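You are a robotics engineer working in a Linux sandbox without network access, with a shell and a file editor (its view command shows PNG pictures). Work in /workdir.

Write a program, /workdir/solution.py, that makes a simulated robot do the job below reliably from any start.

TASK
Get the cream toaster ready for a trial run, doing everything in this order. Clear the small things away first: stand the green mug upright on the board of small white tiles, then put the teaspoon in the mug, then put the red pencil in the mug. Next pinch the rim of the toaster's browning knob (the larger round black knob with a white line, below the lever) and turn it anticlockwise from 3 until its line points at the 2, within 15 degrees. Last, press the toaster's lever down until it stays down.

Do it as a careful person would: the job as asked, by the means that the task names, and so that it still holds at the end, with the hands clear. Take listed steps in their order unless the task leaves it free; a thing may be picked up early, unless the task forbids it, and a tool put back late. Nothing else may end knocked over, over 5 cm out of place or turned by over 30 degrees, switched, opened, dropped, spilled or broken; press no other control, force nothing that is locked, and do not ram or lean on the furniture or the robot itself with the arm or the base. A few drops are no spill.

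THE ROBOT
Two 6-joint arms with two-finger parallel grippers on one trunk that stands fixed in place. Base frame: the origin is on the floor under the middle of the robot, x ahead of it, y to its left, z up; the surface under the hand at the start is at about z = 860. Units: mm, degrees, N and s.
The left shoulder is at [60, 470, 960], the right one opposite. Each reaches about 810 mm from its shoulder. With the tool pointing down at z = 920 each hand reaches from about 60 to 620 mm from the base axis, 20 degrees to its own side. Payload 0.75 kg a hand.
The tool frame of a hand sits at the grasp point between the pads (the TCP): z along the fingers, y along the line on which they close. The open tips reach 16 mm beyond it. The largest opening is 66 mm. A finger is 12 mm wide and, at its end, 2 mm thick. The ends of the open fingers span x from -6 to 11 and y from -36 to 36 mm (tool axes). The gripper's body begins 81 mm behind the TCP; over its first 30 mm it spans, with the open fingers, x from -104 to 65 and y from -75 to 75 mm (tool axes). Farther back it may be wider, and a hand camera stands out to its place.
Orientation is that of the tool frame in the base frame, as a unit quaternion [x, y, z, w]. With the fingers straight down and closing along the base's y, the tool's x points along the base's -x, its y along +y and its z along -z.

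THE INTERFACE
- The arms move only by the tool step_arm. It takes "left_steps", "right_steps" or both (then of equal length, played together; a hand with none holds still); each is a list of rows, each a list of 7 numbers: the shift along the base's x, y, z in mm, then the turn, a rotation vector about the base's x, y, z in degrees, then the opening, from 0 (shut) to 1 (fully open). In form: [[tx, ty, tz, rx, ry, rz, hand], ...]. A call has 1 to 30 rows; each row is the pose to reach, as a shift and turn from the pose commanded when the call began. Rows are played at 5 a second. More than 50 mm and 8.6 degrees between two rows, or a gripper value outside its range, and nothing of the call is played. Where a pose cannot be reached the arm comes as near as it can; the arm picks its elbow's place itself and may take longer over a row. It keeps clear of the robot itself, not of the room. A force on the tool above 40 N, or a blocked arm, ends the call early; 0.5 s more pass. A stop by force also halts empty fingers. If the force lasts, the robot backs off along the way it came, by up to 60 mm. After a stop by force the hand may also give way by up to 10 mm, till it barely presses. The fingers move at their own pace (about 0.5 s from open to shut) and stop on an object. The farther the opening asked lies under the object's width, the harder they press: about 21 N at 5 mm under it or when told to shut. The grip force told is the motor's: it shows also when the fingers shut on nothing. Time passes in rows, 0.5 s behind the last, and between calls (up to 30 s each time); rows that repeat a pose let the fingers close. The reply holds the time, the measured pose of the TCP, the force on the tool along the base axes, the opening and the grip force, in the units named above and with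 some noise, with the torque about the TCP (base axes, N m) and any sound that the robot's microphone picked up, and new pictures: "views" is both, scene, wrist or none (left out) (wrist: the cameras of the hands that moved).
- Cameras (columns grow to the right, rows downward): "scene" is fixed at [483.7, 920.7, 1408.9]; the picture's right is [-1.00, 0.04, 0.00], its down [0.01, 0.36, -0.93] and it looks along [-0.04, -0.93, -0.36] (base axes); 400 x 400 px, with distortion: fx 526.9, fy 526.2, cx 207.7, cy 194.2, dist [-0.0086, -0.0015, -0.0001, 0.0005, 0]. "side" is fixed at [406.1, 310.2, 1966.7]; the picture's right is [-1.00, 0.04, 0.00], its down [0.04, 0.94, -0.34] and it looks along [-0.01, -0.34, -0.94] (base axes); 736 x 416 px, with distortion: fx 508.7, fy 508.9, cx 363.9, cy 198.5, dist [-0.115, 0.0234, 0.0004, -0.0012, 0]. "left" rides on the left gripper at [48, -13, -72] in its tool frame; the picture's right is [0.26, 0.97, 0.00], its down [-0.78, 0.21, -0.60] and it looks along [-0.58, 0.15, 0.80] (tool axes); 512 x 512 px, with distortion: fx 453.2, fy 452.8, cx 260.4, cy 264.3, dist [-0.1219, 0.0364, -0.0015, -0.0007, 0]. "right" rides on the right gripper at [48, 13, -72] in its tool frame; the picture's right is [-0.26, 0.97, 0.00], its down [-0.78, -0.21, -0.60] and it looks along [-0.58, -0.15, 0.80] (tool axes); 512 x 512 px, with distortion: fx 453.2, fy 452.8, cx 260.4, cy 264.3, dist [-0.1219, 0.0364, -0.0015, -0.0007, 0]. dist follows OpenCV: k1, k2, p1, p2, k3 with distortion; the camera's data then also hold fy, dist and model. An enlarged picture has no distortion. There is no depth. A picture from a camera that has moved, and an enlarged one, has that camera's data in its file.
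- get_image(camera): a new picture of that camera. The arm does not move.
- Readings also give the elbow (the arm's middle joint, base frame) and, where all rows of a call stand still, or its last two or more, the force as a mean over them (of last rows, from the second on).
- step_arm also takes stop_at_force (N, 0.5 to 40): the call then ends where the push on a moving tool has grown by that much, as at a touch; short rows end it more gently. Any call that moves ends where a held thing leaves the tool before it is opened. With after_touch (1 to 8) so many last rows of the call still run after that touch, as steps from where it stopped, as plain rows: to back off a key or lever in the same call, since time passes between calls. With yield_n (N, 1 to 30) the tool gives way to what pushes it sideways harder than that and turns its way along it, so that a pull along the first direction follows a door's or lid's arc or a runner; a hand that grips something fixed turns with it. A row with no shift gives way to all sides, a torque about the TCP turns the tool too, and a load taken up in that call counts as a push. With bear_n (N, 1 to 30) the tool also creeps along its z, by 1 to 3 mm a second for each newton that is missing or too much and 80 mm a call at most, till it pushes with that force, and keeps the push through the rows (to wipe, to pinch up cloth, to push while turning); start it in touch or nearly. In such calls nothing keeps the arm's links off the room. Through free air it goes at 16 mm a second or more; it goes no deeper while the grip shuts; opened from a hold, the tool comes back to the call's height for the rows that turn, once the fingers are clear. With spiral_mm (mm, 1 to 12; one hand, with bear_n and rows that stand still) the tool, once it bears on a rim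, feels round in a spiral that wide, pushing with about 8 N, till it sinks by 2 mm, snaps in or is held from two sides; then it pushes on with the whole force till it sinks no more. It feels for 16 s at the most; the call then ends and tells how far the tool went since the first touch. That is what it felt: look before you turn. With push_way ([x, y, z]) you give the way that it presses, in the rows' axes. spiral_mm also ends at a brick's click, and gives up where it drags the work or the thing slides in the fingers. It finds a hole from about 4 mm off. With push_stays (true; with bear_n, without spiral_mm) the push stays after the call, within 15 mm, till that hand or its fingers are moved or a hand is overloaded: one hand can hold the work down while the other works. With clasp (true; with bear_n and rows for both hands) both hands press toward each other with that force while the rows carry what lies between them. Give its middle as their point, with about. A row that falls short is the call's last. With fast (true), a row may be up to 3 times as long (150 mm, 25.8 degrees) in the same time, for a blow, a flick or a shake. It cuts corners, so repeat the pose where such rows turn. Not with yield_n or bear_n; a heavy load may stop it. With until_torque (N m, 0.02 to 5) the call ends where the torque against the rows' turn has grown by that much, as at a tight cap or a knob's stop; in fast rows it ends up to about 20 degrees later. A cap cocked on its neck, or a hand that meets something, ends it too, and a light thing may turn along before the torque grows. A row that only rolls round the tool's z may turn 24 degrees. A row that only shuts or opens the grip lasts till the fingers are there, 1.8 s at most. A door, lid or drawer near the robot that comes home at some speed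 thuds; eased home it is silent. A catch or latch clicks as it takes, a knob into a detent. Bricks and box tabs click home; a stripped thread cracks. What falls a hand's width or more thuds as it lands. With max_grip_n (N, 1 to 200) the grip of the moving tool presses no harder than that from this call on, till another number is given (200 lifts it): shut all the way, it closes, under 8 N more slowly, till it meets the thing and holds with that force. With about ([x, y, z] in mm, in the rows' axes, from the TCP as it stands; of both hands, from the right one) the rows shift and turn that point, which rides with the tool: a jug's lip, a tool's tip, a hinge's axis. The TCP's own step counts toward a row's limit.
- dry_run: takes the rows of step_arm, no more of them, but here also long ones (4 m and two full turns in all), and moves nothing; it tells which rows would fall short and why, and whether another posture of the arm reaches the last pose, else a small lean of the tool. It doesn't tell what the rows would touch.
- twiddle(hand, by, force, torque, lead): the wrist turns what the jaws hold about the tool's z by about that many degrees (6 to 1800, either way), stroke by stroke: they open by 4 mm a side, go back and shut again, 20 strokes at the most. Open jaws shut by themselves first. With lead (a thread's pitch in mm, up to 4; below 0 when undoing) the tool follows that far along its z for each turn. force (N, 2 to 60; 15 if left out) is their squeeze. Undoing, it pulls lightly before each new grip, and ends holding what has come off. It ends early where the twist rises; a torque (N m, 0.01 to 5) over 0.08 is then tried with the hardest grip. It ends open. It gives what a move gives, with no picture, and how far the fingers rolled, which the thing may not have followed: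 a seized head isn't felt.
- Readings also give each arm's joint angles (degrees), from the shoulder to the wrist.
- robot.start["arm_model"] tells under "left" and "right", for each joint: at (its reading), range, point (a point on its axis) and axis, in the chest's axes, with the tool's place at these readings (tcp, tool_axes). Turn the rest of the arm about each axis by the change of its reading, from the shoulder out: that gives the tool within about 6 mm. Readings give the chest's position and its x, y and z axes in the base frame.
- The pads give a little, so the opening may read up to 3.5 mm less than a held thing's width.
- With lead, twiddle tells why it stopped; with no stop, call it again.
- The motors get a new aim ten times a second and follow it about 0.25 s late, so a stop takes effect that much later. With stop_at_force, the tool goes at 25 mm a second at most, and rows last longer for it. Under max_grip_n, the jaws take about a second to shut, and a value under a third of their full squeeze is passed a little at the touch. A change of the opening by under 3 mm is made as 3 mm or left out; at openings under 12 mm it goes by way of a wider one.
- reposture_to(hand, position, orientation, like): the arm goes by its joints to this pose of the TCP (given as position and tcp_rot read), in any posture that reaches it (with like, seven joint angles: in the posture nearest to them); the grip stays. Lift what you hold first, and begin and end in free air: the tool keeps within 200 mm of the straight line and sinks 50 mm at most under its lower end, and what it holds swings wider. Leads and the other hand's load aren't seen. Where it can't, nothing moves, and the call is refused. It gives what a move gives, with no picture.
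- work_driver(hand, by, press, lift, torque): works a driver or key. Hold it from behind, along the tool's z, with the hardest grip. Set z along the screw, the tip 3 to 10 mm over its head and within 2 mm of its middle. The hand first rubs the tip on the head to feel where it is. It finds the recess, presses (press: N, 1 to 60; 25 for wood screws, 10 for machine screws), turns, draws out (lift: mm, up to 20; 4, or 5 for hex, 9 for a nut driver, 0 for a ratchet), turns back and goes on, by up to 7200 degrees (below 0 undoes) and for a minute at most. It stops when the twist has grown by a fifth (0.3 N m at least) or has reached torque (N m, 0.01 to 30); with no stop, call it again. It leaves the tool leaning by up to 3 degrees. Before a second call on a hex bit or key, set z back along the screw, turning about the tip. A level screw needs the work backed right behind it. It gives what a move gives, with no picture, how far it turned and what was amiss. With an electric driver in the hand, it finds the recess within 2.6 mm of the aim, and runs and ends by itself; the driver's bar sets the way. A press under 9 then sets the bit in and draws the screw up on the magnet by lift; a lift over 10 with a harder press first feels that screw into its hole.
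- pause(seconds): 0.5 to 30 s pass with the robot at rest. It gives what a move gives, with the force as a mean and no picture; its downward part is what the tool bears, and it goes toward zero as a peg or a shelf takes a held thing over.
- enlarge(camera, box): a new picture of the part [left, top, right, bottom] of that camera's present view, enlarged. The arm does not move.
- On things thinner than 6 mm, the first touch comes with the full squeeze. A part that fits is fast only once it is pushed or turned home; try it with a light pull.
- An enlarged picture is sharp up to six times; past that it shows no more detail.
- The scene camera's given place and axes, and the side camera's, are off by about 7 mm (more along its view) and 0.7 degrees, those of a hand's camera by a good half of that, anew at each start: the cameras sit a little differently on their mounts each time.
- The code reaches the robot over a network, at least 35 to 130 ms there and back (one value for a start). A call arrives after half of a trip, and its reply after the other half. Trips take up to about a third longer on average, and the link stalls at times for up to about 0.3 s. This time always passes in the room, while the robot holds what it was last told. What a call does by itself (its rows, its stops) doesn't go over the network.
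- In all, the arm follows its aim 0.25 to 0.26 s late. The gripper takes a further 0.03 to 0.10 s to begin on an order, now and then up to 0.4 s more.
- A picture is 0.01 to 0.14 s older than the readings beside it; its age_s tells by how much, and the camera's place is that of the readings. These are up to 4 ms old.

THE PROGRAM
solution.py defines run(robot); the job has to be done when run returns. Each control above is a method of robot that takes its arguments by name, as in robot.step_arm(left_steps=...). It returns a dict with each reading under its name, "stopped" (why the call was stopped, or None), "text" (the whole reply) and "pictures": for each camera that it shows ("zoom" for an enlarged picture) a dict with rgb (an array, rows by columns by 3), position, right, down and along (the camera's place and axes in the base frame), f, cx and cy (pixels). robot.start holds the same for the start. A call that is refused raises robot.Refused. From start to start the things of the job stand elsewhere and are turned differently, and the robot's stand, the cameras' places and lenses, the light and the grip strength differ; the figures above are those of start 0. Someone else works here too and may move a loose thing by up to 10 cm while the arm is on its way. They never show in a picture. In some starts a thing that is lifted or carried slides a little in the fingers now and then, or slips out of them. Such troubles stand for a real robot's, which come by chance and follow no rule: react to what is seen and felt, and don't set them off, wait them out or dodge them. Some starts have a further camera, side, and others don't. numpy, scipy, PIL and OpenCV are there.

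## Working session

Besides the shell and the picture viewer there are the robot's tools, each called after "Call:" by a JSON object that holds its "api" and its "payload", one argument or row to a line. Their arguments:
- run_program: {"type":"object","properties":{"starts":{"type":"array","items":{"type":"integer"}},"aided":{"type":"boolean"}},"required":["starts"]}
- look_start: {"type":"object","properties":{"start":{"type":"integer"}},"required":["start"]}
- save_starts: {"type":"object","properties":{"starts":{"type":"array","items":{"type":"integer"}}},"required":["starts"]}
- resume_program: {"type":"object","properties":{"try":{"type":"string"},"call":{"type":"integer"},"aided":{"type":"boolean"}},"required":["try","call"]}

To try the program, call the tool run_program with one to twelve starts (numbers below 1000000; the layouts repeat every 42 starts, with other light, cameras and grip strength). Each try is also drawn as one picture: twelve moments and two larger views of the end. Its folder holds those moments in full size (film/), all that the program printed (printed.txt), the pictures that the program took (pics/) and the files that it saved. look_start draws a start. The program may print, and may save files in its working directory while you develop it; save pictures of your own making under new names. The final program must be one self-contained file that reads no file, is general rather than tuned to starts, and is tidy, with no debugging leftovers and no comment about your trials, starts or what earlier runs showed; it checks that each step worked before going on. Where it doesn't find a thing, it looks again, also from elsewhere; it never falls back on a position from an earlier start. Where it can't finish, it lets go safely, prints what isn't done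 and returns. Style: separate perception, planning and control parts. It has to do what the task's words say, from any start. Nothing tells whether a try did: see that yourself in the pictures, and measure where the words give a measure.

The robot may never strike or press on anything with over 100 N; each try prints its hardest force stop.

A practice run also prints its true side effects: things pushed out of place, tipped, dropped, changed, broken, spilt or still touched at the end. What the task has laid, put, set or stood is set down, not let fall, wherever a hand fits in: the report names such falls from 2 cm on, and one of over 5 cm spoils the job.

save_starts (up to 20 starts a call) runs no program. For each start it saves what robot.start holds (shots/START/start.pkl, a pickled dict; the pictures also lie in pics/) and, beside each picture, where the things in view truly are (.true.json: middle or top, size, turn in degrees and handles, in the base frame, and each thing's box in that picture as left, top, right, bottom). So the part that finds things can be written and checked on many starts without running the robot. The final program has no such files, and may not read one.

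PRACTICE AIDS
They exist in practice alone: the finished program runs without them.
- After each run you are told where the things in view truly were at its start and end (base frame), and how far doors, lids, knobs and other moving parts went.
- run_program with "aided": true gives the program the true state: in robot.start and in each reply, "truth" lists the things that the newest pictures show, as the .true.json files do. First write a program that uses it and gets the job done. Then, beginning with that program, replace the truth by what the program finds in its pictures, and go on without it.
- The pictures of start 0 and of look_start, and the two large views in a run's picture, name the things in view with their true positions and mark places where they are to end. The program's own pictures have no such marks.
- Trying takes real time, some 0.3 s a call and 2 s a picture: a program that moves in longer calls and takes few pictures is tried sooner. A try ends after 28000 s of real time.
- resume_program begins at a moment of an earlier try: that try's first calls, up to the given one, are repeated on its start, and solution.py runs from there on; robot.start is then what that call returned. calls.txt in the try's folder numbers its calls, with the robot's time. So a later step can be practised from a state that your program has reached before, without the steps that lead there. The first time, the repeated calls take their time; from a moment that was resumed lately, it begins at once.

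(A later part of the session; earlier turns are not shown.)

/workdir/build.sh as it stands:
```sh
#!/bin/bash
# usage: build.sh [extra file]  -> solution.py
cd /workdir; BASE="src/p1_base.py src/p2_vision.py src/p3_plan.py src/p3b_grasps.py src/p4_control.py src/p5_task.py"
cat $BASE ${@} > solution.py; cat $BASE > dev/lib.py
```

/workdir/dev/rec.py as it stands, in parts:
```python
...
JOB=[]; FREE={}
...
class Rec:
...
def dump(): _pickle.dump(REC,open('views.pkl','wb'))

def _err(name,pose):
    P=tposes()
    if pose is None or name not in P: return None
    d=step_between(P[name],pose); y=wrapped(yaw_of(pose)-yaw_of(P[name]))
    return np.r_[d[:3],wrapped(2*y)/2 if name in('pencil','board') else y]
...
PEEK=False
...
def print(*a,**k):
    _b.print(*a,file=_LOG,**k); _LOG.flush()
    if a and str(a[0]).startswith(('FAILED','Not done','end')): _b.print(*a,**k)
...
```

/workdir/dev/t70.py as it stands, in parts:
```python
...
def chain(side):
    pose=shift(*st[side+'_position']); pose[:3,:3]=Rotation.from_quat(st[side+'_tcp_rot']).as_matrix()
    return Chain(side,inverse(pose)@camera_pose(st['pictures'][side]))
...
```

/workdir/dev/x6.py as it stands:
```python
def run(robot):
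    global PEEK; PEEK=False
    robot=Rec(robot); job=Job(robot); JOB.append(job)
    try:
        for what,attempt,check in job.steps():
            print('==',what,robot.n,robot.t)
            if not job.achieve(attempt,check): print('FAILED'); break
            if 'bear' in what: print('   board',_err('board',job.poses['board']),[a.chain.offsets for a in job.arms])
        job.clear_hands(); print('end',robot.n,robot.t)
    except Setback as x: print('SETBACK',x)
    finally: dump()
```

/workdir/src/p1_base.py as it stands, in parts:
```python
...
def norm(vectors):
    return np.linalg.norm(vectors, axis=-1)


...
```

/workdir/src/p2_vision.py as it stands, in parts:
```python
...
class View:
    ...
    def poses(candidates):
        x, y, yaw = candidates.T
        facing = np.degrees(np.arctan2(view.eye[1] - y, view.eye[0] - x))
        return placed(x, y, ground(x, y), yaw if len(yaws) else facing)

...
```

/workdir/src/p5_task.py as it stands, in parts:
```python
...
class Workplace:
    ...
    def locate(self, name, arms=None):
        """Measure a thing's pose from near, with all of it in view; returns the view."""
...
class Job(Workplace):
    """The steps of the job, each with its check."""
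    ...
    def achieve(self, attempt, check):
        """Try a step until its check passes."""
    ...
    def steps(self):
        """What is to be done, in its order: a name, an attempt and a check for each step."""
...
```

```bash
cd /workdir; ls runs/050_start41/film runs/050_start41/pics | head -24 | tr '\n' ' '; cat > dev/ends.py <<'EOF'
import cv2,numpy as np,glob,sys,json
ims=[]
for d in sorted(glob.glob(f'/workdir/runs/{sys.argv[1]}_start*'),key=lambda d:int(d.split('start')[-1])):
    f=sorted(glob.glob(d+'/film/*'))[-1]
    im=cv2.imread(d+'/film.png')
    last=[x for x in sorted(glob.glob(d+'/film/*.png'))]
    im=cv2.imread(last[-1]); im=cv2.resize(im,(400,400))
    cv2.putText(im,d.split('start')[-1],(5,25),0,.9,(0,0,255),2); ims.append(im)
while len(ims)%4: ims.append(0*ims[0])
cv2.imwrite('/workdir/v/a.png',np.vstack([np.hstack(ims[i:i+4]) for i in range(0,len(ims),4)]))
EOF
python dev/ends.py 050
python - <<'EOF'
import numpy as np
E={40:((413,293,-110),(415,309,88),(441,307),(437,315)),41:((357,375,126),(373,361,-172),(388,354),(385,367)),159:((372,258,30),(356,250,-90),(378,258),(370,254)),160:((436,241,-29),(420,252,-90),(438,255),(432,265)),161:((399,248,-60),(389,266,25),(413,270),(407,255)),162:((404,368,148),(420,366,-90),(438,366),(432,372)),163:((351,360,-152),(369,370,1),(387,379),(385,369)),164:((409,103,103),(411,83,165),(436,88),(430,74)),165:((407,19,-10),(380,16,-71),(411,26),(406,15)),168:((391,160,-134),(397,157,-178),(384,158),(395,165)),169:((422,298,-47),(412,313,102),(430,317),(426,322)),170:((435,293,-50),(425,310,172),(445,316),(444,307))}
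for s,(m,b,sp,pe) in E.items():
    c=np.array(m[:2])-19*np.array([np.cos(np.radians(m[2])),np.sin(np.radians(m[2]))])
    print(s,'mug axis off board middle %.0f'%np.linalg.norm(c-b[:2]),'spoon/pencil middle off mug axis %.0f %.0f'%(np.linalg.norm(c-sp),np.linalg.norm(c-pe)))
EOF
```

```text
runs/050_start41/film: 00_0s.png 01_26s.png 02_54s.png 03_81s.png 04_114s.png 05_146s.png 06_189s.png 07_232s.png 08_288s.png 09_349s.png 10_431s.png 11_511s.png  runs/050_start41/pics: 000_left.json 000_left.png 000_right.json 000_right.png 000_scene.json 000_scene.png 000_side.json 000_side.png 008_left.json 40 mug axis off board middle 5 spoon/pencil middle off mug axis 22 18
41 mug axis off board middle 5 spoon/pencil middle off mug axis 21 18
159 mug axis off board middle 2 spoon/pencil middle off mug axis 24 15
160 mug axis off board middle 2 spoon/pencil middle off mug axis 19 19
161 mug axis off board middle 2 spoon/pencil middle off mug axis 24 20
162 mug axis off board middle 8 spoon/pencil middle off mug axis 20 18
163 mug axis off board middle 2 spoon/pencil middle off mug axis 22 17
164 mug axis off board middle 3 spoon/pencil middle off mug axis 23 20
165 mug axis off board middle 10 spoon/pencil middle off mug axis 23 19
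168 mug axis off board middle 18 spoon/pencil middle off mug axis 26 13
169 mug axis off board middle 3 spoon/pencil middle off mug axis 22 20
170 mug axis off board middle 3 spoon/pencil middle off mug axis 24 21
```

View /workdir/v/a.png

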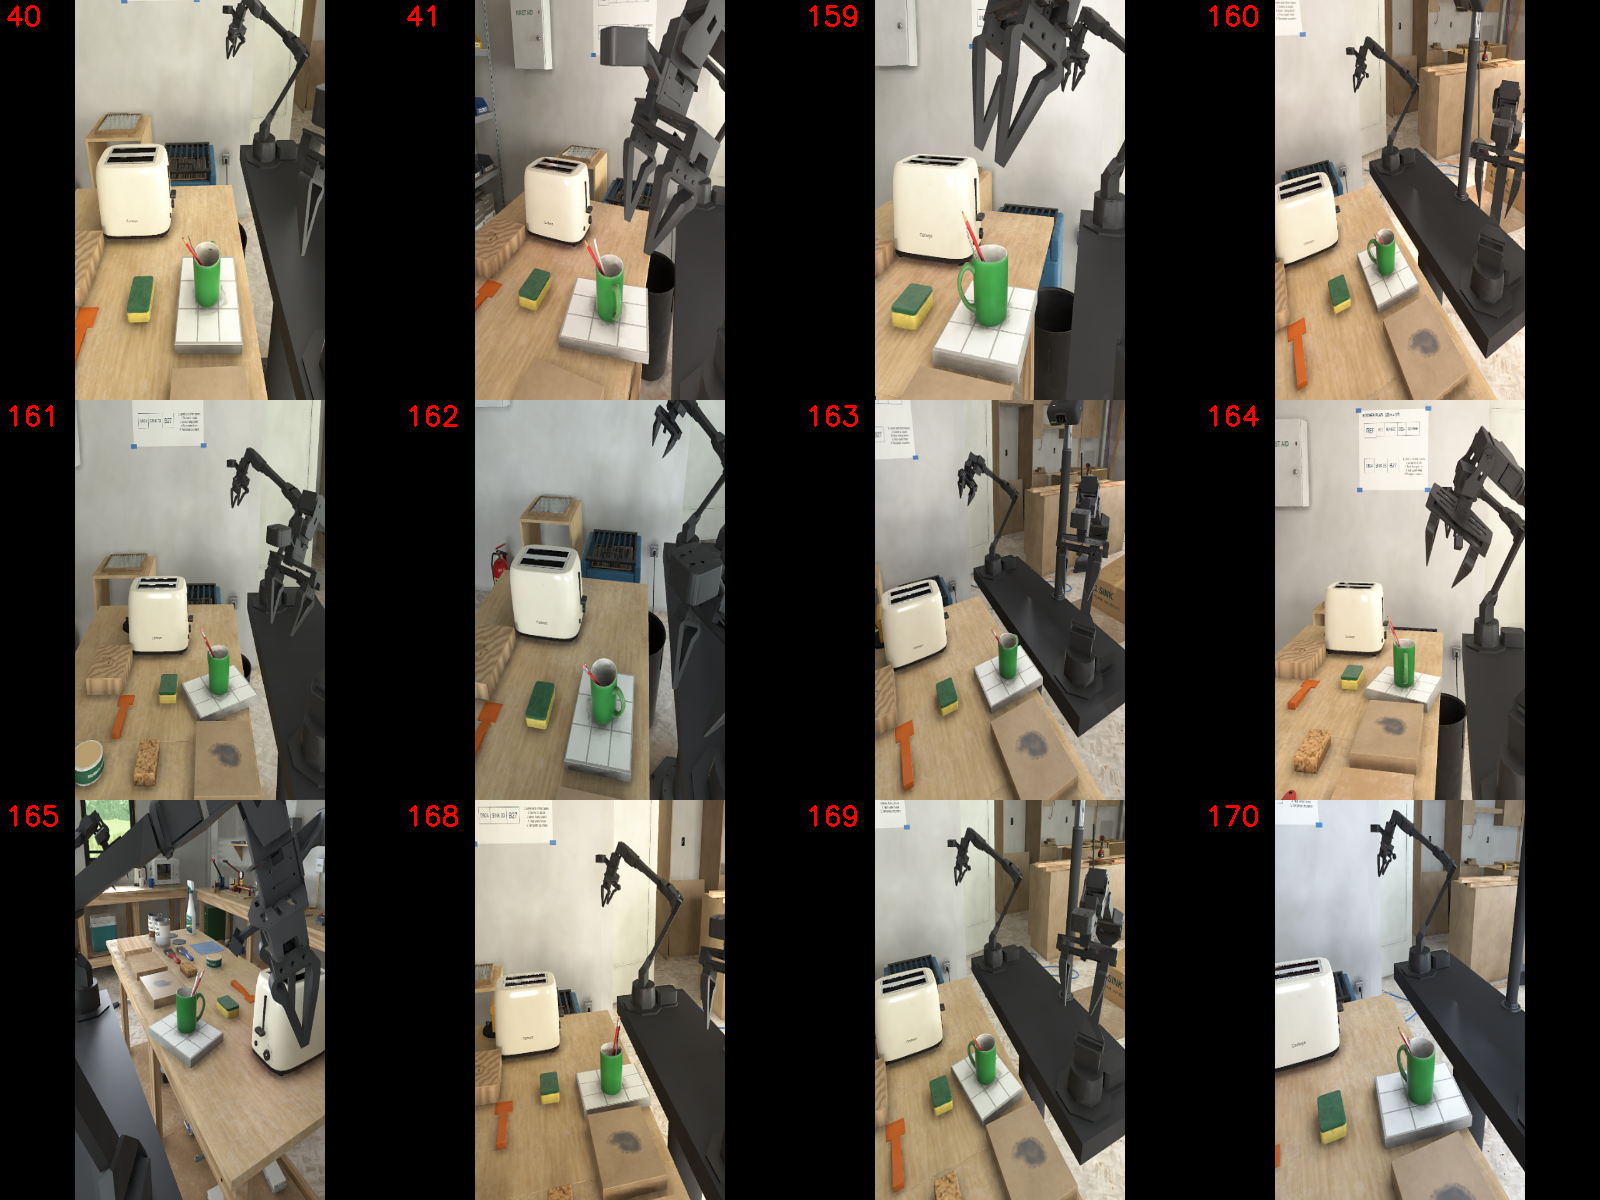

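Call:
{"api": "run_program", "payload": {
  "starts": [171,172,173,174,175,176,177,178,179,180,181,182]
}}

```text
start 171: the program ran to its end; ended at 485 s after 220 calls; force stops 0; side effects: none; picture: runs/051_start171/film.png
truly, at the start (base frame, mm): mug middle [612.0, 41.0, 907.0], turned -3.0 degrees; tile sample board middle [373.0, 206.0, 871.0], turned -93.0 degrees; teaspoon middle [471.0, -29.0, 867.0], turned 146.0 degrees; pencil middle [455.0, -263.0, 864.0], turned 162.0 degrees; toaster browning dial middle [551.0, -156.0, 898.0], turned to 100.0 degrees (shut 0.0, open 250.0); toaster lever middle [661.0, -126.0, 986.0], slid to -0.0 (shut 0.0, open 76.0); marked panel middle [420.0, 464.0, 875.0], turned -90.0 degrees; toaster cancel button middle [555.0, -96.0, 898.0], slid to -0.0 (shut 0.0, open 2.0); MDF panel middle [420.0, 754.0, 875.0], turned -90.0 degrees
truly, at the end (base frame, mm): mug middle [385.0, 191.0, 930.0], turned -53.0 degrees; tile sample board middle [373.0, 206.0, 871.0], turned -93.0 degrees; teaspoon middle [363.0, 184.0, 954.0], turned 61.0 degrees; pencil middle [359.0, 194.0, 961.0], turned -136.0 degrees; toaster browning dial middle [552.0, -158.0, 898.0], turned to 50.1 degrees (shut 0.0, open 250.0); toaster lever middle [661.0, -127.0, 911.0], slid to 75.4 (shut 0.0, open 76.0); marked panel middle [420.0, 464.0, 875.0], turned -90.0 degrees; MDF panel middle [420.0, 754.0, 875.0], turned -90.0 degrees
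truly, parts that move: toaster browning dial turns from 0 (shut) to 250 (open) degrees: 100 at the start, 48 to 100.1 on the way, 50.1 at the end; toaster lever slides from 0 (shut) to 76 (open) mm: -0 at the start, -0 to 76 on the way, 75.4 at the end; toaster cancel button slides from 0 (shut) to 2 (open) mm: -0 at the start, -0 to -0 on the way, -0 at the end; vacuum lifter plunger slides from 0 (shut) to 20 (open) mm: -0 at the start, -0 to -0 on the way, -0 at the end; vacuum release button slides from 0 (shut) to 4 (open) mm: -0 at the start, -0 to -0 on the way, -0 at the end
Setback: the mug is no longer where it was.
The toaster is ready.

start 172: the program ran to its end; ended at 588 s after 269 calls; force stops 0; side effects: none; picture: runs/051_start172/film.png
truly, at the start (base frame, mm): mug middle [604.0, 103.0, 907.0], turned -111.0 degrees; tile sample board middle [420.0, 236.0, 871.0], turned -90.0 degrees; teaspoon middle [366.0, -41.0, 867.0], turned 27.0 degrees; pencil middle [361.0, -242.0, 864.0], turned -164.0 degrees; toaster browning dial middle [551.0, -94.0, 898.0], turned to 100.0 degrees (shut 0.0, open 250.0); toaster lever middle [661.0, -64.0, 986.0], slid to -0.0 (shut 0.0, open 76.0); marked panel middle [420.0, 526.0, 875.0], turned -90.0 degrees; MDF panel middle [420.0, 816.0, 875.0], turned -90.0 degrees; toaster cancel button middle [555.0, -34.0, 898.0], slid to -0.0 (shut 0.0, open 2.0)
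truly, at the end (base frame, mm): mug middle [399.0, 238.0, 930.0], turned 173.0 degrees; tile sample board middle [420.0, 236.0, 871.0], turned -90.0 degrees; teaspoon middle [426.0, 88.0, 867.0], turned 175.0 degrees; pencil middle [361.0, -242.0, 864.0], turned -164.0 degrees; toaster browning dial middle [551.0, -94.0, 898.0], turned to 100.0 degrees (shut 0.0, open 250.0); toaster lever middle [661.0, -64.0, 986.0], slid to -0.0 (shut 0.0, open 76.0); marked panel middle [420.0, 526.0, 875.0], turned -90.0 degrees; MDF panel middle [420.0, 816.0, 875.0], turned -90.0 degrees
truly, parts that move: toaster browning dial turns from 0 (shut) to 250 (open) degrees: 100 at the start, 100 to 100 on the way, 100 at the end; toaster lever slides from 0 (shut) to 76 (open) mm: -0 at the start, -0 to -0 on the way, -0 at the end; toaster cancel button slides from 0 (shut) to 2 (open) mm: -0 at the start, -0 to -0 on the way, -0 at the end; vacuum lifter plunger slides from 0 (shut) to 20 (open) mm: -0 at the start, -0 to -0 on the way, -0 at the end
Setback: the right arm reports: stopped in row 7 (right hand): the held thing left the tool; the commanded pose is now the measured one.
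Setback: the left arm reports: stopped in row 29 (left hand): the held thing left the tool; the commanded pose is now the measured one.
Setback: no hand can reach to put the spoon in the mug.
Setback: the fingers did not get hold of the spoon.
Setback: the fingers did not get hold of the spoon.
Not done: putting the spoon in the mug; putting the pencil in the mug; turning the knob to 2; pressing the lever down.

start 173: the program ran to its end; ended at 579 s after 280 calls; force stops 0; side effects: none; picture: runs/051_start173/film.png
truly, at the start (base frame, mm): mug middle [752.0, 201.0, 907.0], turned -81.0 degrees; tile sample board middle [433.0, 341.0, 871.0], turned -96.0 degrees; teaspoon middle [436.0, 68.0, 867.0], turned 20.0 degrees; pencil middle [448.0, -98.0, 864.0], turned 15.0 degrees; toaster browning dial middle [602.0, 4.0, 898.0], turned to 100.0 degrees (shut 0.0, open 250.0); toaster lever middle [711.0, 34.0, 986.0], slid to -0.0 (shut 0.0, open 76.0); toaster cancel button middle [605.0, 64.0, 898.0], slid to -0.0 (shut 0.0, open 2.0)
truly, at the end (base frame, mm): mug middle [452.0, 336.0, 930.0], turned -38.0 degrees; tile sample board middle [433.0, 341.0, 871.0], turned -96.0 degrees; teaspoon middle [453.0, 365.0, 955.0], turned -127.0 degrees; pencil middle [454.0, 357.0, 961.0], turned 36.0 degrees; toaster browning dial middle [600.0, 7.0, 898.0], turned to 50.3 degrees (shut 0.0, open 250.0); toaster lever middle [710.0, 35.0, 911.0], slid to 75.4 (shut 0.0, open 76.0); marked panel middle [470.0, 624.0, 875.0], turned -90.0 degrees
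truly, parts that move: toaster browning dial turns from 0 (shut) to 250 (open) degrees: 100 at the start, 47.3 to 100 on the way, 50.3 at the end; toaster lever slides from 0 (shut) to 76 (open) mm: -0 at the start, -0 to 76 on the way, 75.4 at the end; toaster cancel button slides from 0 (shut) to 2 (open) mm: -0 at the start, -0 to -0 on the way, -0 at the end; vacuum lifter plunger slides from 0 (shut) to 20 (open) mm: -0 at the start, -0 to -0 on the way, -0 at the end; vacuum release button slides from 0 (shut) to 4 (open) mm: -0 at the start, -0 to -0 on the way, -0 at the end
Setback: the left arm reports: stopped in row 6 (left hand): the held thing left the tool; the commanded pose is now the measured one.
Setback: the fingers did not get hold of the spoon.
Setback: the fingers did not get hold of the spoon.
The toaster is ready.

start 174: the program ran to its end; ended at 409 s after 192 calls; force stops 0; side effects: none; picture: runs/051_start174/film.png
truly, at the start (base frame, mm): mug middle [602.0, 82.0, 907.0], turned 29.0 degrees; tile sample board middle [359.0, 217.0, 871.0], turned -88.0 degrees; teaspoon middle [438.0, 23.0, 867.0], turned 25.0 degrees; pencil middle [422.0, -166.0, 864.0], turned 47.0 degrees; toaster browning dial middle [552.0, -120.0, 898.0], turned to 100.0 degrees (shut 0.0, open 250.0); toaster lever middle [661.0, -90.0, 986.0], slid to -0.0 (shut 0.0, open 76.0); marked panel middle [420.0, 500.0, 875.0], turned -90.0 degrees; toaster cancel button middle [555.0, -60.0, 898.0], slid to -0.0 (shut 0.0, open 2.0)
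truly, at the end (base frame, mm): mug middle [367.0, 207.0, 930.0], turned -32.0 degrees; tile sample board middle [359.0, 217.0, 871.0], turned -88.0 degrees; teaspoon middle [339.0, 202.0, 951.0], turned 46.0 degrees; pencil middle [367.0, 232.0, 963.0], turned 14.0 degrees; toaster browning dial middle [552.0, -120.0, 898.0], turned to 49.6 degrees (shut 0.0, open 250.0); toaster lever middle [661.0, -90.0, 911.0], slid to 75.4 (shut 0.0, open 76.0); marked panel middle [420.0, 500.0, 875.0], turned -90.0 degrees; MDF panel middle [420.0, 790.0, 875.0], turned -90.0 degrees
truly, parts that move: toaster browning dial turns from 0 (shut) to 250 (open) degrees: 100 at the start, 49.2 to 100.2 on the way, 49.6 at the end; toaster lever slides from 0 (shut) to 76 (open) mm: -0 at the start, -0 to 76 on the way, 75.4 at the end; toaster cancel button slides from 0 (shut) to 2 (open) mm: -0 at the start, -0 to -0 on the way, -0 at the end; vacuum lifter plunger slides from 0 (shut) to 20 (open) mm: -0 at the start, -0 to -0 on the way, -0 at the end
The toaster is ready.

start 175: the program ran to its end; ended at 608 s after 288 calls; force stops 0; side effects: none; picture: runs/051_start175/film.png
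truly, at the start (base frame, mm): mug middle [672.0, 126.0, 907.0], turned -83.0 degrees; tile sample board middle [430.0, 264.0, 871.0], turned 8.0 degrees; teaspoon middle [517.0, 38.0, 867.0], turned 66.0 degrees; pencil middle [469.0, -91.0, 864.0], turned 7.0 degrees; toaster browning dial middle [601.0, -79.0, 898.0], turned to 100.0 degrees (shut 0.0, open 250.0); toaster lever middle [711.0, -49.0, 986.0], slid to -0.0 (shut 0.0, open 76.0); toaster cancel button middle [605.0, -19.0, 898.0], slid to -0.0 (shut 0.0, open 2.0)
truly, at the end (base frame, mm): mug middle [452.0, 263.0, 930.0], turned -22.0 degrees; tile sample board middle [430.0, 264.0, 871.0], turned 8.0 degrees; teaspoon middle [460.0, 273.0, 955.0], turned -175.0 degrees; pencil middle [452.0, 280.0, 961.0], turned 22.0 degrees; toaster browning dial middle [602.0, -79.0, 898.0], turned to 49.8 degrees (shut 0.0, open 250.0); toaster lever middle [711.0, -49.0, 911.0], slid to 75.4 (shut 0.0, open 76.0); marked panel middle [470.0, 541.0, 875.0], turned -90.0 degrees; MDF panel middle [470.0, 831.0, 875.0], turned -90.0 degrees
truly, parts that move: toaster browning dial turns from 0 (shut) to 250 (open) degrees: 100 at the start, 49.7 to 100.1 on the way, 49.8 at the end; toaster lever slides from 0 (shut) to 76 (open) mm: -0 at the start, -0 to 75.9 on the way, 75.4 at the end; toaster cancel button slides from 0 (shut) to 2 (open) mm: -0 at the start, -0 to -0 on the way, -0 at the end; vacuum lifter plunger slides from 0 (shut) to 20 (open) mm: -0 at the start, -0 to -0 on the way, -0 at the end
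Setback: the fingers did not get hold of the spoon.
Setback: no hand can reach to put the spoon in the mug.
Setback: the left arm reports: stopped in row 6 (left hand): the held thing left the tool; the commanded pose is now the measured one.
The toaster is ready.

start 176: the program ran to its end; ended at 527 s after 258 calls; force stops 0; side effects: none; picture: runs/051_start176/film.png
truly, at the start (base frame, mm): mug middle [520.0, 120.0, 907.0], turned 99.0 degrees; tile sample board middle [350.0, 250.0, 871.0], turned -90.0 degrees; teaspoon middle [406.0, -88.0, 867.0], turned -96.0 degrees; pencil middle [318.0, -232.0, 864.0], turned 57.0 degrees; toaster browning dial middle [481.0, -80.0, 898.0], turned to 100.0 degrees (shut 0.0, open 250.0); toaster lever middle [591.0, -50.0, 986.0], slid to -0.0 (shut 0.0, open 76.0); toaster cancel button middle [485.0, -20.0, 898.0], slid to -0.0 (shut 0.0, open 2.0); toaster middle [622.0, -50.0, 955.0], turned -90.0 degrees; grout sponge middle [550.0, 250.0, 876.0]
truly, at the end (base frame, mm): mug middle [332.0, 304.0, 930.0], turned 38.0 degrees; tile sample board middle [350.0, 250.0, 871.0], turned -90.0 degrees; teaspoon middle [329.0, 312.0, 954.0], turned -121.0 degrees; pencil middle [337.0, 296.0, 961.0], turned 14.0 degrees; toaster browning dial middle [481.0, -81.0, 898.0], turned to 50.1 degrees (shut 0.0, open 250.0); toaster lever middle [591.0, -51.0, 911.0], slid to 75.4 (shut 0.0, open 76.0); marked panel middle [350.0, 540.0, 875.0], turned -90.0 degrees; MDF panel middle [350.0, 830.0, 875.0], turned -90.0 degrees
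truly, parts that move: toaster browning dial turns from 0 (shut) to 250 (open) degrees: 100 at the start, 50.1 to 100 on the way, 50.1 at the end; toaster lever slides from 0 (shut) to 76 (open) mm: -0 at the start, -0 to 76 on the way, 75.4 at the end; toaster cancel button slides from 0 (shut) to 2 (open) mm: -0 at the start, -0 to -0 on the way, -0 at the end; vacuum lifter plunger slides from 0 (shut) to 20 (open) mm: -0 at the start, -0 to -0 on the way, -0 at the end; vacuum release button slides from 0 (shut) to 4 (open) mm: -0 at the start, -0 to -0 on the way, -0 at the end
Setback: the mug is no longer where it was.
The toaster is ready.

start 177: the program ran to its end; ended at 410 s after 211 calls; force stops 0; side effects: none; picture: runs/051_start177/film.png
truly, at the start (base frame, mm): mug middle [714.0, 221.0, 907.0], turned -74.0 degrees; tile sample board middle [398.0, 342.0, 871.0], turned 64.0 degrees; teaspoon middle [450.0, 111.0, 867.0], turned -172.0 degrees; pencil middle [412.0, -91.0, 864.0], turned 136.0 degrees; toaster browning dial middle [591.0, 20.0, 898.0], turned to 100.0 degrees (shut 0.0, open 250.0); toaster lever middle [700.0, 50.0, 986.0], slid to -0.0 (shut 0.0, open 76.0)
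truly, at the end (base frame, mm): mug middle [420.0, 337.0, 930.0], turned -22.0 degrees; tile sample board middle [398.0, 342.0, 871.0], turned 64.0 degrees; teaspoon middle [419.0, 362.0, 954.0], turned -127.0 degrees; pencil middle [418.0, 356.0, 961.0], turned 34.0 degrees; toaster browning dial middle [591.0, 20.0, 898.0], turned to 50.5 degrees (shut 0.0, open 250.0); toaster lever middle [700.0, 50.0, 911.0], slid to 75.4 (shut 0.0, open 76.0); marked panel middle [459.0, 640.0, 875.0], turned -90.0 degrees
truly, parts that move: toaster browning dial turns from 0 (shut) to 250 (open) degrees: 100 at the start, 50.5 to 100 on the way, 50.5 at the end; toaster lever slides from 0 (shut) to 76 (open) mm: -0 at the start, -0 to 76 on the way, 75.4 at the end; toaster cancel button slides from 0 (shut) to 2 (open) mm: -0 at the start, -0 to -0 on the way, -0 at the end; vacuum lifter plunger slides from 0 (shut) to 20 (open) mm: -0 at the start, -0 to -0 on the way, -0 at the end; vacuum release button slides from 0 (shut) to 4 (open) mm: -0 at the start, -0 to -0 on the way, -0 at the end
The toaster is ready.

start 178: the program ran to its end; ended at 461 s after 223 calls; force stops 0; side effects: none; picture: runs/051_start178/film.png
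truly, at the start (base frame, mm): mug middle [627.0, 145.0, 907.0], turned -4.0 degrees; tile sample board middle [420.0, 302.0, 871.0], turned -90.0 degrees; teaspoon middle [328.0, 54.0, 867.0], turned -36.0 degrees; pencil middle [417.0, -76.0, 864.0], turned 29.0 degrees; toaster browning dial middle [552.0, -28.0, 898.0], turned to 100.0 degrees (shut 0.0, open 250.0); toaster lever middle [661.0, 2.0, 986.0], slid to -0.0 (shut 0.0, open 76.0)
truly, at the end (base frame, mm): mug middle [437.0, 290.0, 930.0], turned -29.0 degrees; tile sample board middle [420.0, 302.0, 871.0], turned -90.0 degrees; teaspoon middle [431.0, 318.0, 955.0], turned -111.0 degrees; pencil middle [426.0, 299.0, 975.0], turned 18.0 degrees; toaster browning dial middle [551.0, -29.0, 898.0], turned to 50.4 degrees (shut 0.0, open 250.0); toaster lever middle [661.0, 1.0, 911.0], slid to 75.4 (shut 0.0, open 76.0); marked panel middle [420.0, 592.0, 875.0], turned -90.0 degrees
truly, parts that move: toaster browning dial turns from 0 (shut) to 250 (open) degrees: 100 at the start, 46.9 to 100.1 on the way, 50.4 at the end; toaster lever slides from 0 (shut) to 76 (open) mm: -0 at the start, -0 to 76 on the way, 75.4 at the end; toaster cancel button slides from 0 (shut) to 2 (open) mm: -0 at the start, -0 to -0 on the way, -0 at the end; vacuum lifter plunger slides from 0 (shut) to 20 (open) mm: -0 at the start, -0 to -0 on the way, -0 at the end; vacuum release button slides from 0 (shut) to 4 (open) mm: -0 at the start, -0 to -0 on the way, -0 at the end
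Setback: the left arm reports: stopped in row 8 (left hand): the held thing left the tool; the commanded pose is now the measured one.
The toaster is ready.

start 179: the program ran to its end; ended at 451 s after 219 calls; force stops 0; side effects: none; picture: runs/051_start179/film.png
truly, at the start (base frame, mm): mug middle [668.0, 177.0, 907.0], turned -25.0 degrees; tile sample board middle [421.0, 301.0, 871.0], turned -91.0 degrees; teaspoon middle [408.0, 39.0, 867.0], turned 65.0 degrees; pencil middle [414.0, -155.0, 864.0], turned -66.0 degrees; toaster browning dial middle [525.0, -30.0, 898.0], turned to 100.0 degrees (shut 0.0, open 250.0); toaster lever middle [634.0, 0.0, 986.0], slid to -0.0 (shut 0.0, open 76.0); grout sponge middle [593.0, 300.0, 876.0]
truly, at the end (base frame, mm): mug middle [436.0, 309.0, 930.0], turned 32.0 degrees; tile sample board middle [421.0, 301.0, 871.0], turned -91.0 degrees; teaspoon middle [440.0, 307.0, 953.0], turned -154.0 degrees; pencil middle [440.0, 300.0, 960.0], turned -170.0 degrees; toaster browning dial middle [524.0, -29.0, 898.0], turned to 50.0 degrees (shut 0.0, open 250.0); toaster lever middle [634.0, 0.0, 911.0], slid to 75.4 (shut 0.0, open 76.0); marked panel middle [393.0, 590.0, 875.0], turned -90.0 degrees; MDF panel middle [393.0, 880.0, 875.0], turned -90.0 degrees
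truly, parts that move: toaster browning dial turns from 0 (shut) to 250 (open) degrees: 100 at the start, 50 to 100.3 on the way, 50 at the end; toaster lever slides from 0 (shut) to 76 (open) mm: -0 at the start, -0 to 75.6 on the way, 75.4 at the end; toaster cancel button slides from 0 (shut) to 2 (open) mm: -0 at the start, -0 to -0 on the way, -0 at the end; vacuum lifter plunger slides from 0 (shut) to 20 (open) mm: -0 at the start, -0 to -0 on the way, -0 at the end; vacuum release button slides from 0 (shut) to 4 (open) mm: -0 at the start, -0 to -0 on the way, -0 at the end
The toaster is ready.

start 180: the program ran to its end; ended at 449 s after 212 calls; force stops 0; side effects: none; picture: runs/051_start180/film.png
truly, at the start (base frame, mm): mug middle [634.0, 171.0, 907.0], turned 87.0 degrees; tile sample board middle [420.0, 306.0, 871.0], turned -90.0 degrees; teaspoon middle [384.0, 81.0, 867.0], turned 94.0 degrees; pencil middle [475.0, -4.0, 864.0], turned -99.0 degrees; toaster browning dial middle [552.0, -24.0, 898.0], turned to 100.0 degrees (shut 0.0, open 250.0); toaster lever middle [661.0, 6.0, 986.0], slid to -0.0 (shut 0.0, open 76.0)
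truly, at the end (base frame, mm): mug middle [437.0, 311.0, 930.0], turned 27.0 degrees; tile sample board middle [420.0, 306.0, 871.0], turned -90.0 degrees; teaspoon middle [437.0, 311.0, 951.0], turned -152.0 degrees; pencil middle [441.0, 302.0, 961.0], turned 16.0 degrees; toaster browning dial middle [551.0, -24.0, 898.0], turned to 49.9 degrees (shut 0.0, open 250.0); toaster lever middle [661.0, 6.0, 911.0], slid to 75.4 (shut 0.0, open 76.0); marked panel middle [420.0, 596.0, 875.0], turned -90.0 degrees
truly, parts that move: toaster browning dial turns from 0 (shut) to 250 (open) degrees: 100 at the start, 48.3 to 100 on the way, 49.9 at the end; toaster lever slides from 0 (shut) to 76 (open) mm: -0 at the start, -0 to 76 on the way, 75.4 at the end; toaster cancel button slides from 0 (shut) to 2 (open) mm: -0 at the start, -0 to -0 on the way, -0 at the end; vacuum lifter plunger slides from 0 (shut) to 20 (open) mm: -0 at the start, -0 to -0 on the way, -0 at the end; vacuum release button slides from 0 (shut) to 4 (open) mm: -0 at the start, -0 to -0 on the way, -0 at the end
Setback: the mug is no longer where it was.
The toaster is ready.

start 181: the program ran to its end; ended at 467 s after 227 calls; force stops 0; side effects: none; picture: runs/051_start181/film.png
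truly, at the start (base frame, mm): mug middle [559.0, 97.0, 907.0], turned -163.0 degrees; tile sample board middle [378.0, 241.0, 871.0], turned -87.0 degrees; teaspoon middle [339.0, -12.0, 867.0], turned -145.0 degrees; pencil middle [416.0, -235.0, 864.0], turned 145.0 degrees; toaster browning dial middle [551.0, -92.0, 898.0], turned to 100.0 degrees (shut 0.0, open 250.0); toaster lever middle [661.0, -62.0, 986.0], slid to -0.0 (shut 0.0, open 76.0); toaster cancel button middle [555.0, -32.0, 898.0], slid to -0.0 (shut 0.0, open 2.0)
truly, at the end (base frame, mm): mug middle [362.0, 249.0, 930.0], turned 116.0 degrees; tile sample board middle [378.0, 241.0, 871.0], turned -87.0 degrees; teaspoon middle [390.0, 235.0, 953.0], turned -176.0 degrees; pencil middle [386.0, 222.0, 961.0], turned 166.0 degrees; toaster browning dial middle [552.0, -92.0, 898.0], turned to 50.2 degrees (shut 0.0, open 250.0); toaster lever middle [661.0, -62.0, 911.0], slid to 75.4 (shut 0.0, open 76.0); marked panel middle [420.0, 528.0, 875.0], turned -90.0 degrees; MDF panel middle [420.0, 818.0, 875.0], turned -90.0 degrees
truly, parts that move: toaster browning dial turns from 0 (shut) to 250 (open) degrees: 100 at the start, 50.2 to 100 on the way, 50.2 at the end; toaster lever slides from 0 (shut) to 76 (open) mm: -0 at the start, -0 to 76 on the way, 75.4 at the end; toaster cancel button slides from 0 (shut) to 2 (open) mm: -0 at the start, -0 to -0 on the way, -0 at the end; vacuum lifter plunger slides from 0 (shut) to 20 (open) mm: -0 at the start, -0 to -0 on the way, -0 at the end
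Setback: the mug is no longer where it was.
The toaster is ready.

start 182: the program ran to its end; ended at 467 s after 223 calls; force stops 0; side effects: none; picture: runs/051_start182/film.png
truly, at the start (base frame, mm): mug middle [665.0, 204.0, 907.0], turned -101.0 degrees; tile sample board middle [372.0, 335.0, 871.0], turned 94.0 degrees; teaspoon middle [335.0, 94.0, 867.0], turned -176.0 degrees; pencil middle [544.0, -130.0, 864.0], turned 4.0 degrees; toaster browning dial middle [552.0, 5.0, 898.0], turned to 100.0 degrees (shut 0.0, open 250.0); toaster lever middle [661.0, 35.0, 986.0], slid to -0.0 (shut 0.0, open 76.0)
truly, at the end (base frame, mm): mug middle [387.0, 323.0, 930.0], turned -42.0 degrees; tile sample board middle [372.0, 335.0, 871.0], turned 94.0 degrees; teaspoon middle [394.0, 340.0, 953.0], turned -165.0 degrees; pencil middle [390.0, 344.0, 961.0], turned 29.0 degrees; toaster browning dial middle [551.0, 6.0, 898.0], turned to 50.1 degrees (shut 0.0, open 250.0); toaster lever middle [661.0, 35.0, 911.0], slid to 75.4 (shut 0.0, open 76.0); marked panel middle [420.0, 625.0, 875.0], turned -90.0 degrees
truly, parts that move: toaster browning dial turns from 0 (shut) to 250 (open) degrees: 100 at the start, 47.9 to 100 on the way, 50.1 at the end; toaster lever slides from 0 (shut) to 76 (open) mm: -0 at the start, -0 to 76 on the way, 75.4 at the end; toaster cancel button slides from 0 (shut) to 2 (open) mm: -0 at the start, -0 to -0 on the way, -0 at the end; vacuum lifter plunger slides from 0 (shut) to 20 (open) mm: -0 at the start, -0 to -0 on the way, -0 at the end; vacuum release button slides from 0 (shut) to 4 (open) mm: -0 at the start, -0 to -0 on the way, -0 at the end
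The toaster is ready.
```

```bash
cd /workdir && cp solution.py dev/final_v1.py && ls runs/051_start172/pics | grep png | tr '\n' ' '; grep -c . runs/051_start172/calls.txt; grep -n -i -e stop -e left runs/051_start172/calls.txt | head; tail -3 runs/051_start172/calls.txt; cat > dev/pm.py <<'EOF'
import cv2,numpy as np,glob,sys
d,a,b=sys.argv[1],int(sys.argv[2]),int(sys.argv[3]); S=int(sys.argv[4]) if len(sys.argv)>4 else 260
ims=[]
for f in sorted(glob.glob(f'/workdir/runs/{d}/pics/*.png')):
    n=f.split('/')[-1]
    if a<=int(n[:3])<=b and 'scene' not in n and 'side' not in n:
        im=cv2.resize(cv2.imread(f),(S,S),interpolation=cv2.INTER_AREA); cv2.putText(im,n[:5],(5,20),0,.6,(0,0,255),2); ims.append(im)
W=1560//S
while len(ims)%W: ims.append(0*ims[0])
cv2.imwrite('/workdir/v/a.png',np.vstack([np.hstack(ims[i:i+W]) for i in range(0,len(ims),W)]))
EOF
python dev/pm.py 051_start172 60 300
```

```text
000_left.png 000_right.png 000_scene.png 000_side.png 008_left.png 012_left.png 015_left.png 018_left.png 020_left.png 026_right.png 030_right.png 033_right.png 036_right.png 040_right.png 043_right.png 045_right.png 047_right.png 050_right.png 053_right.png 060_left.png 080_left.png 083_left.png 084_scene.png 089_right.png 092_right.png 094_right.png 096_right.png 103_right.png 118_right.png 120_right.png 126_right.png 145_right.png 155_left.png 171_left.png 173_left.png 175_left.png 177_left.png 180_left.png 182_left.png 184_left.png 186_left.png 190_left.png 192_left.png 194_left.png 197_left.png 199_left.png 209_left.png 221_right.png 223_right.png 231_left.png 240_zoom.png 242_zoom.png 256_left.png 259_left.png 262_left.png 264_left.png 266_left.png 270_left.png 282_left.png 284_left.png 286_left.png 288_left.png 290_left.png 295_left.png 306_left.png 308_left.png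 310_left.png 269
267 583.2 s step_arm
268 583.3 s get_image
269 587.8 s step_arm
```

View /workdir/v/a.png

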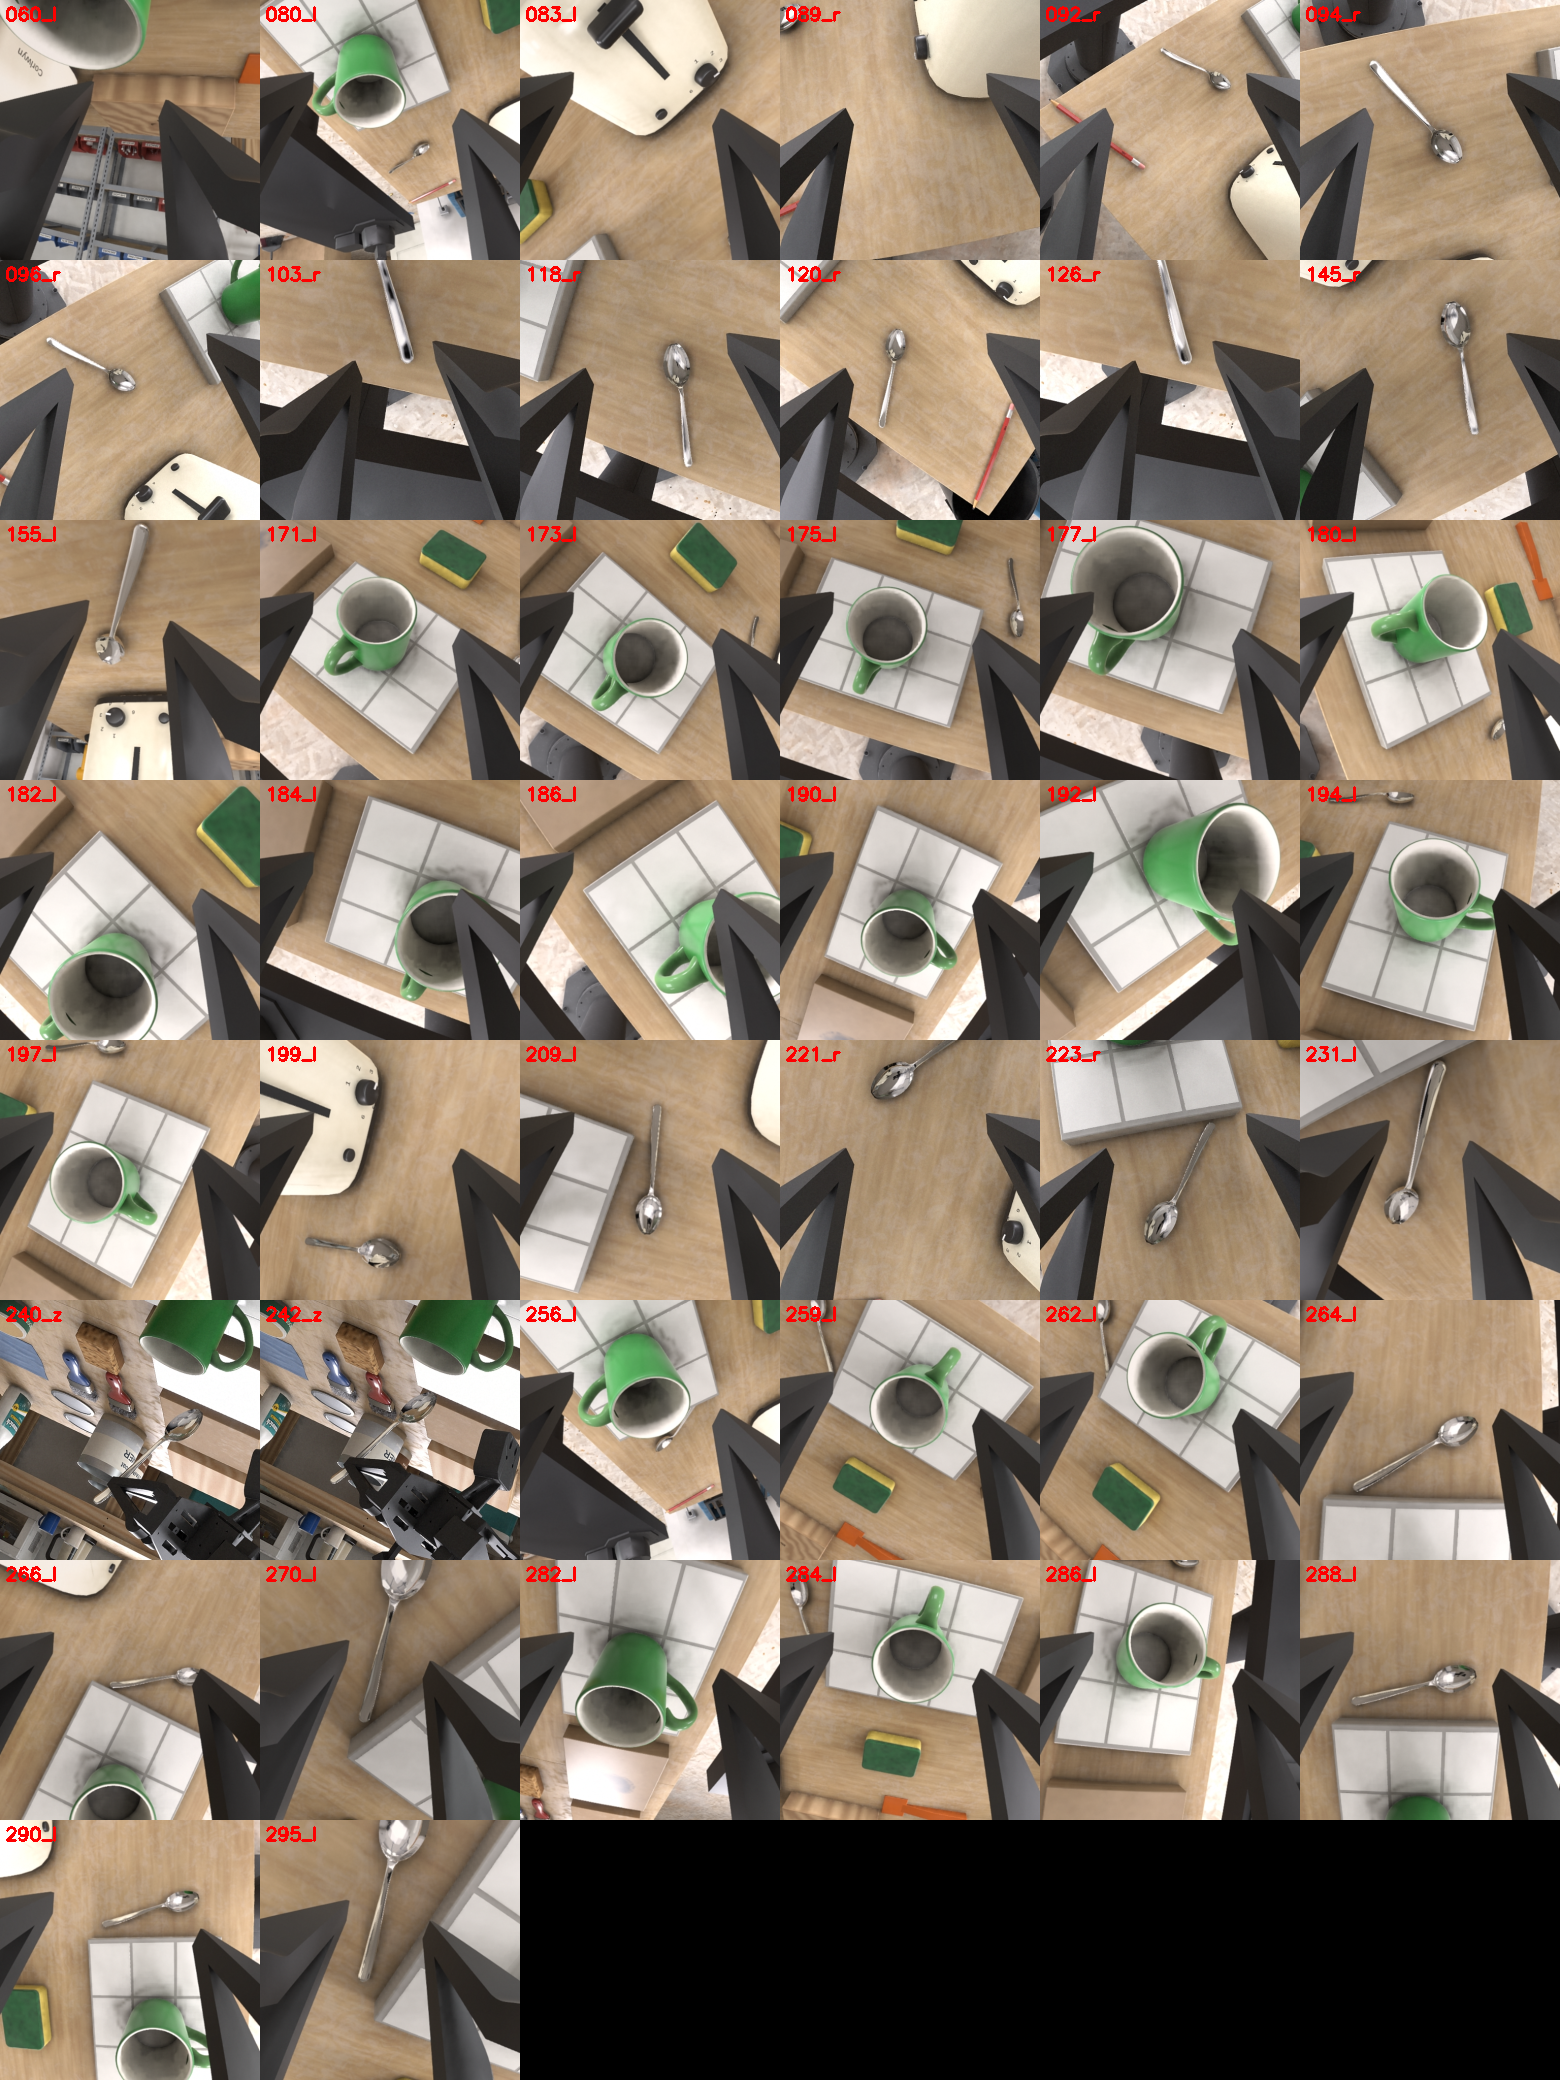

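```bash
cd /workdir && cat > dev/callmap.py <<'EOF'
import sys,glob
d='/workdir/runs/'+sys.argv[1]
pics=[f.split('/')[-1][:-4] for f in sorted(glob.glob(d+'/pics/*.png')) if not f.split('/')[-1].startswith('000')]
calls=[l.split() for l in open(d+'/calls.txt') if 'get_image' in l or 'enlarge' in l]
print(' '.join(f'{p[:5]}={c[0]}' for p,c in zip(pics,calls) if int(p[:3])>=int(sys.argv[2])))
EOF
python dev/callmap.py 051_start172 195
cat > dev/x10.py <<'EOF'

def run(robot):
    global PEEK; PEEK=True
    robot=Rec(robot); job=Job(robot); JOB.append(job)
    try:
        for what,attempt,check in job.steps():
            print('==',what,robot.n,robot.t)
            if 'standing' in what: job.locate('mug'); continue
            if 'spoon' in what: print('   TRUTH',TRUTH.get('teaspoon'))
            if not job.achieve(attempt,check): print('FAILED'); break
            if 'bear' in what: print('   board',_err('board',job.poses['board']),[a.chain.offsets for a in job.arms])
            if 'spoon' in what: break
        print('end',robot.n,robot.t)
    except Setback as x: print('SETBACK',x)
    finally: dump()
EOF
./build.sh dev/rec.py dev/x6.py dev/x10.py; grep -h -o '"name": "teaspoon".\{0,330\}' shots/4200/pics/*.true.json | head -1; python -c "
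import json,glob
for f in glob.glob('/workdir/shots/4200/pics/*.true.json'):
    for t in json.load(open(f))['things']:
        if t['name']=='teaspoon': print(t); break" | head -1
```

```text
197_l=163 199_l=165 209_l=174 221_r=184 223_r=186 231_l=193 240_z=202 242_z=204 256_l=217 259_l=220 262_l=222 264_l=224 266_l=226 270_l=230 282_l=241 284_l=243 286_l=245 288_l=247 290_l=249 295_l=253 306_l=264 308_l=266 310_l=268
"name": "teaspoon", "centre": [337.0, -170.0, 867.0], "size": [140.0, 29.0, 14.0], "yaw": 61.0, "tilt": 0, "foot_top_z": [860.0, 874.0], "handles": [[328.0, -187.0, 867.0]]}, {"name": "pencil", "centre": [482.0, -306.0, 864.0], "size": [172.0, 8.0, 8.0], "yaw": -5.0, "tilt": 0, "foot_top_z": [860.0, 868.0]}, {"name": "toaster browning dial", "cen
{'name': 'teaspoon', 'centre': [337.0, -170.0, 867.0], 'size': [140.0, 29.0, 14.0], 'yaw': 61.0, 'tilt': 0, 'foot_top_z': [860.0, 874.0], 'handles': [[328.0, -187.0, 867.0]], 'box': [398, 170, 439, 200]}
```

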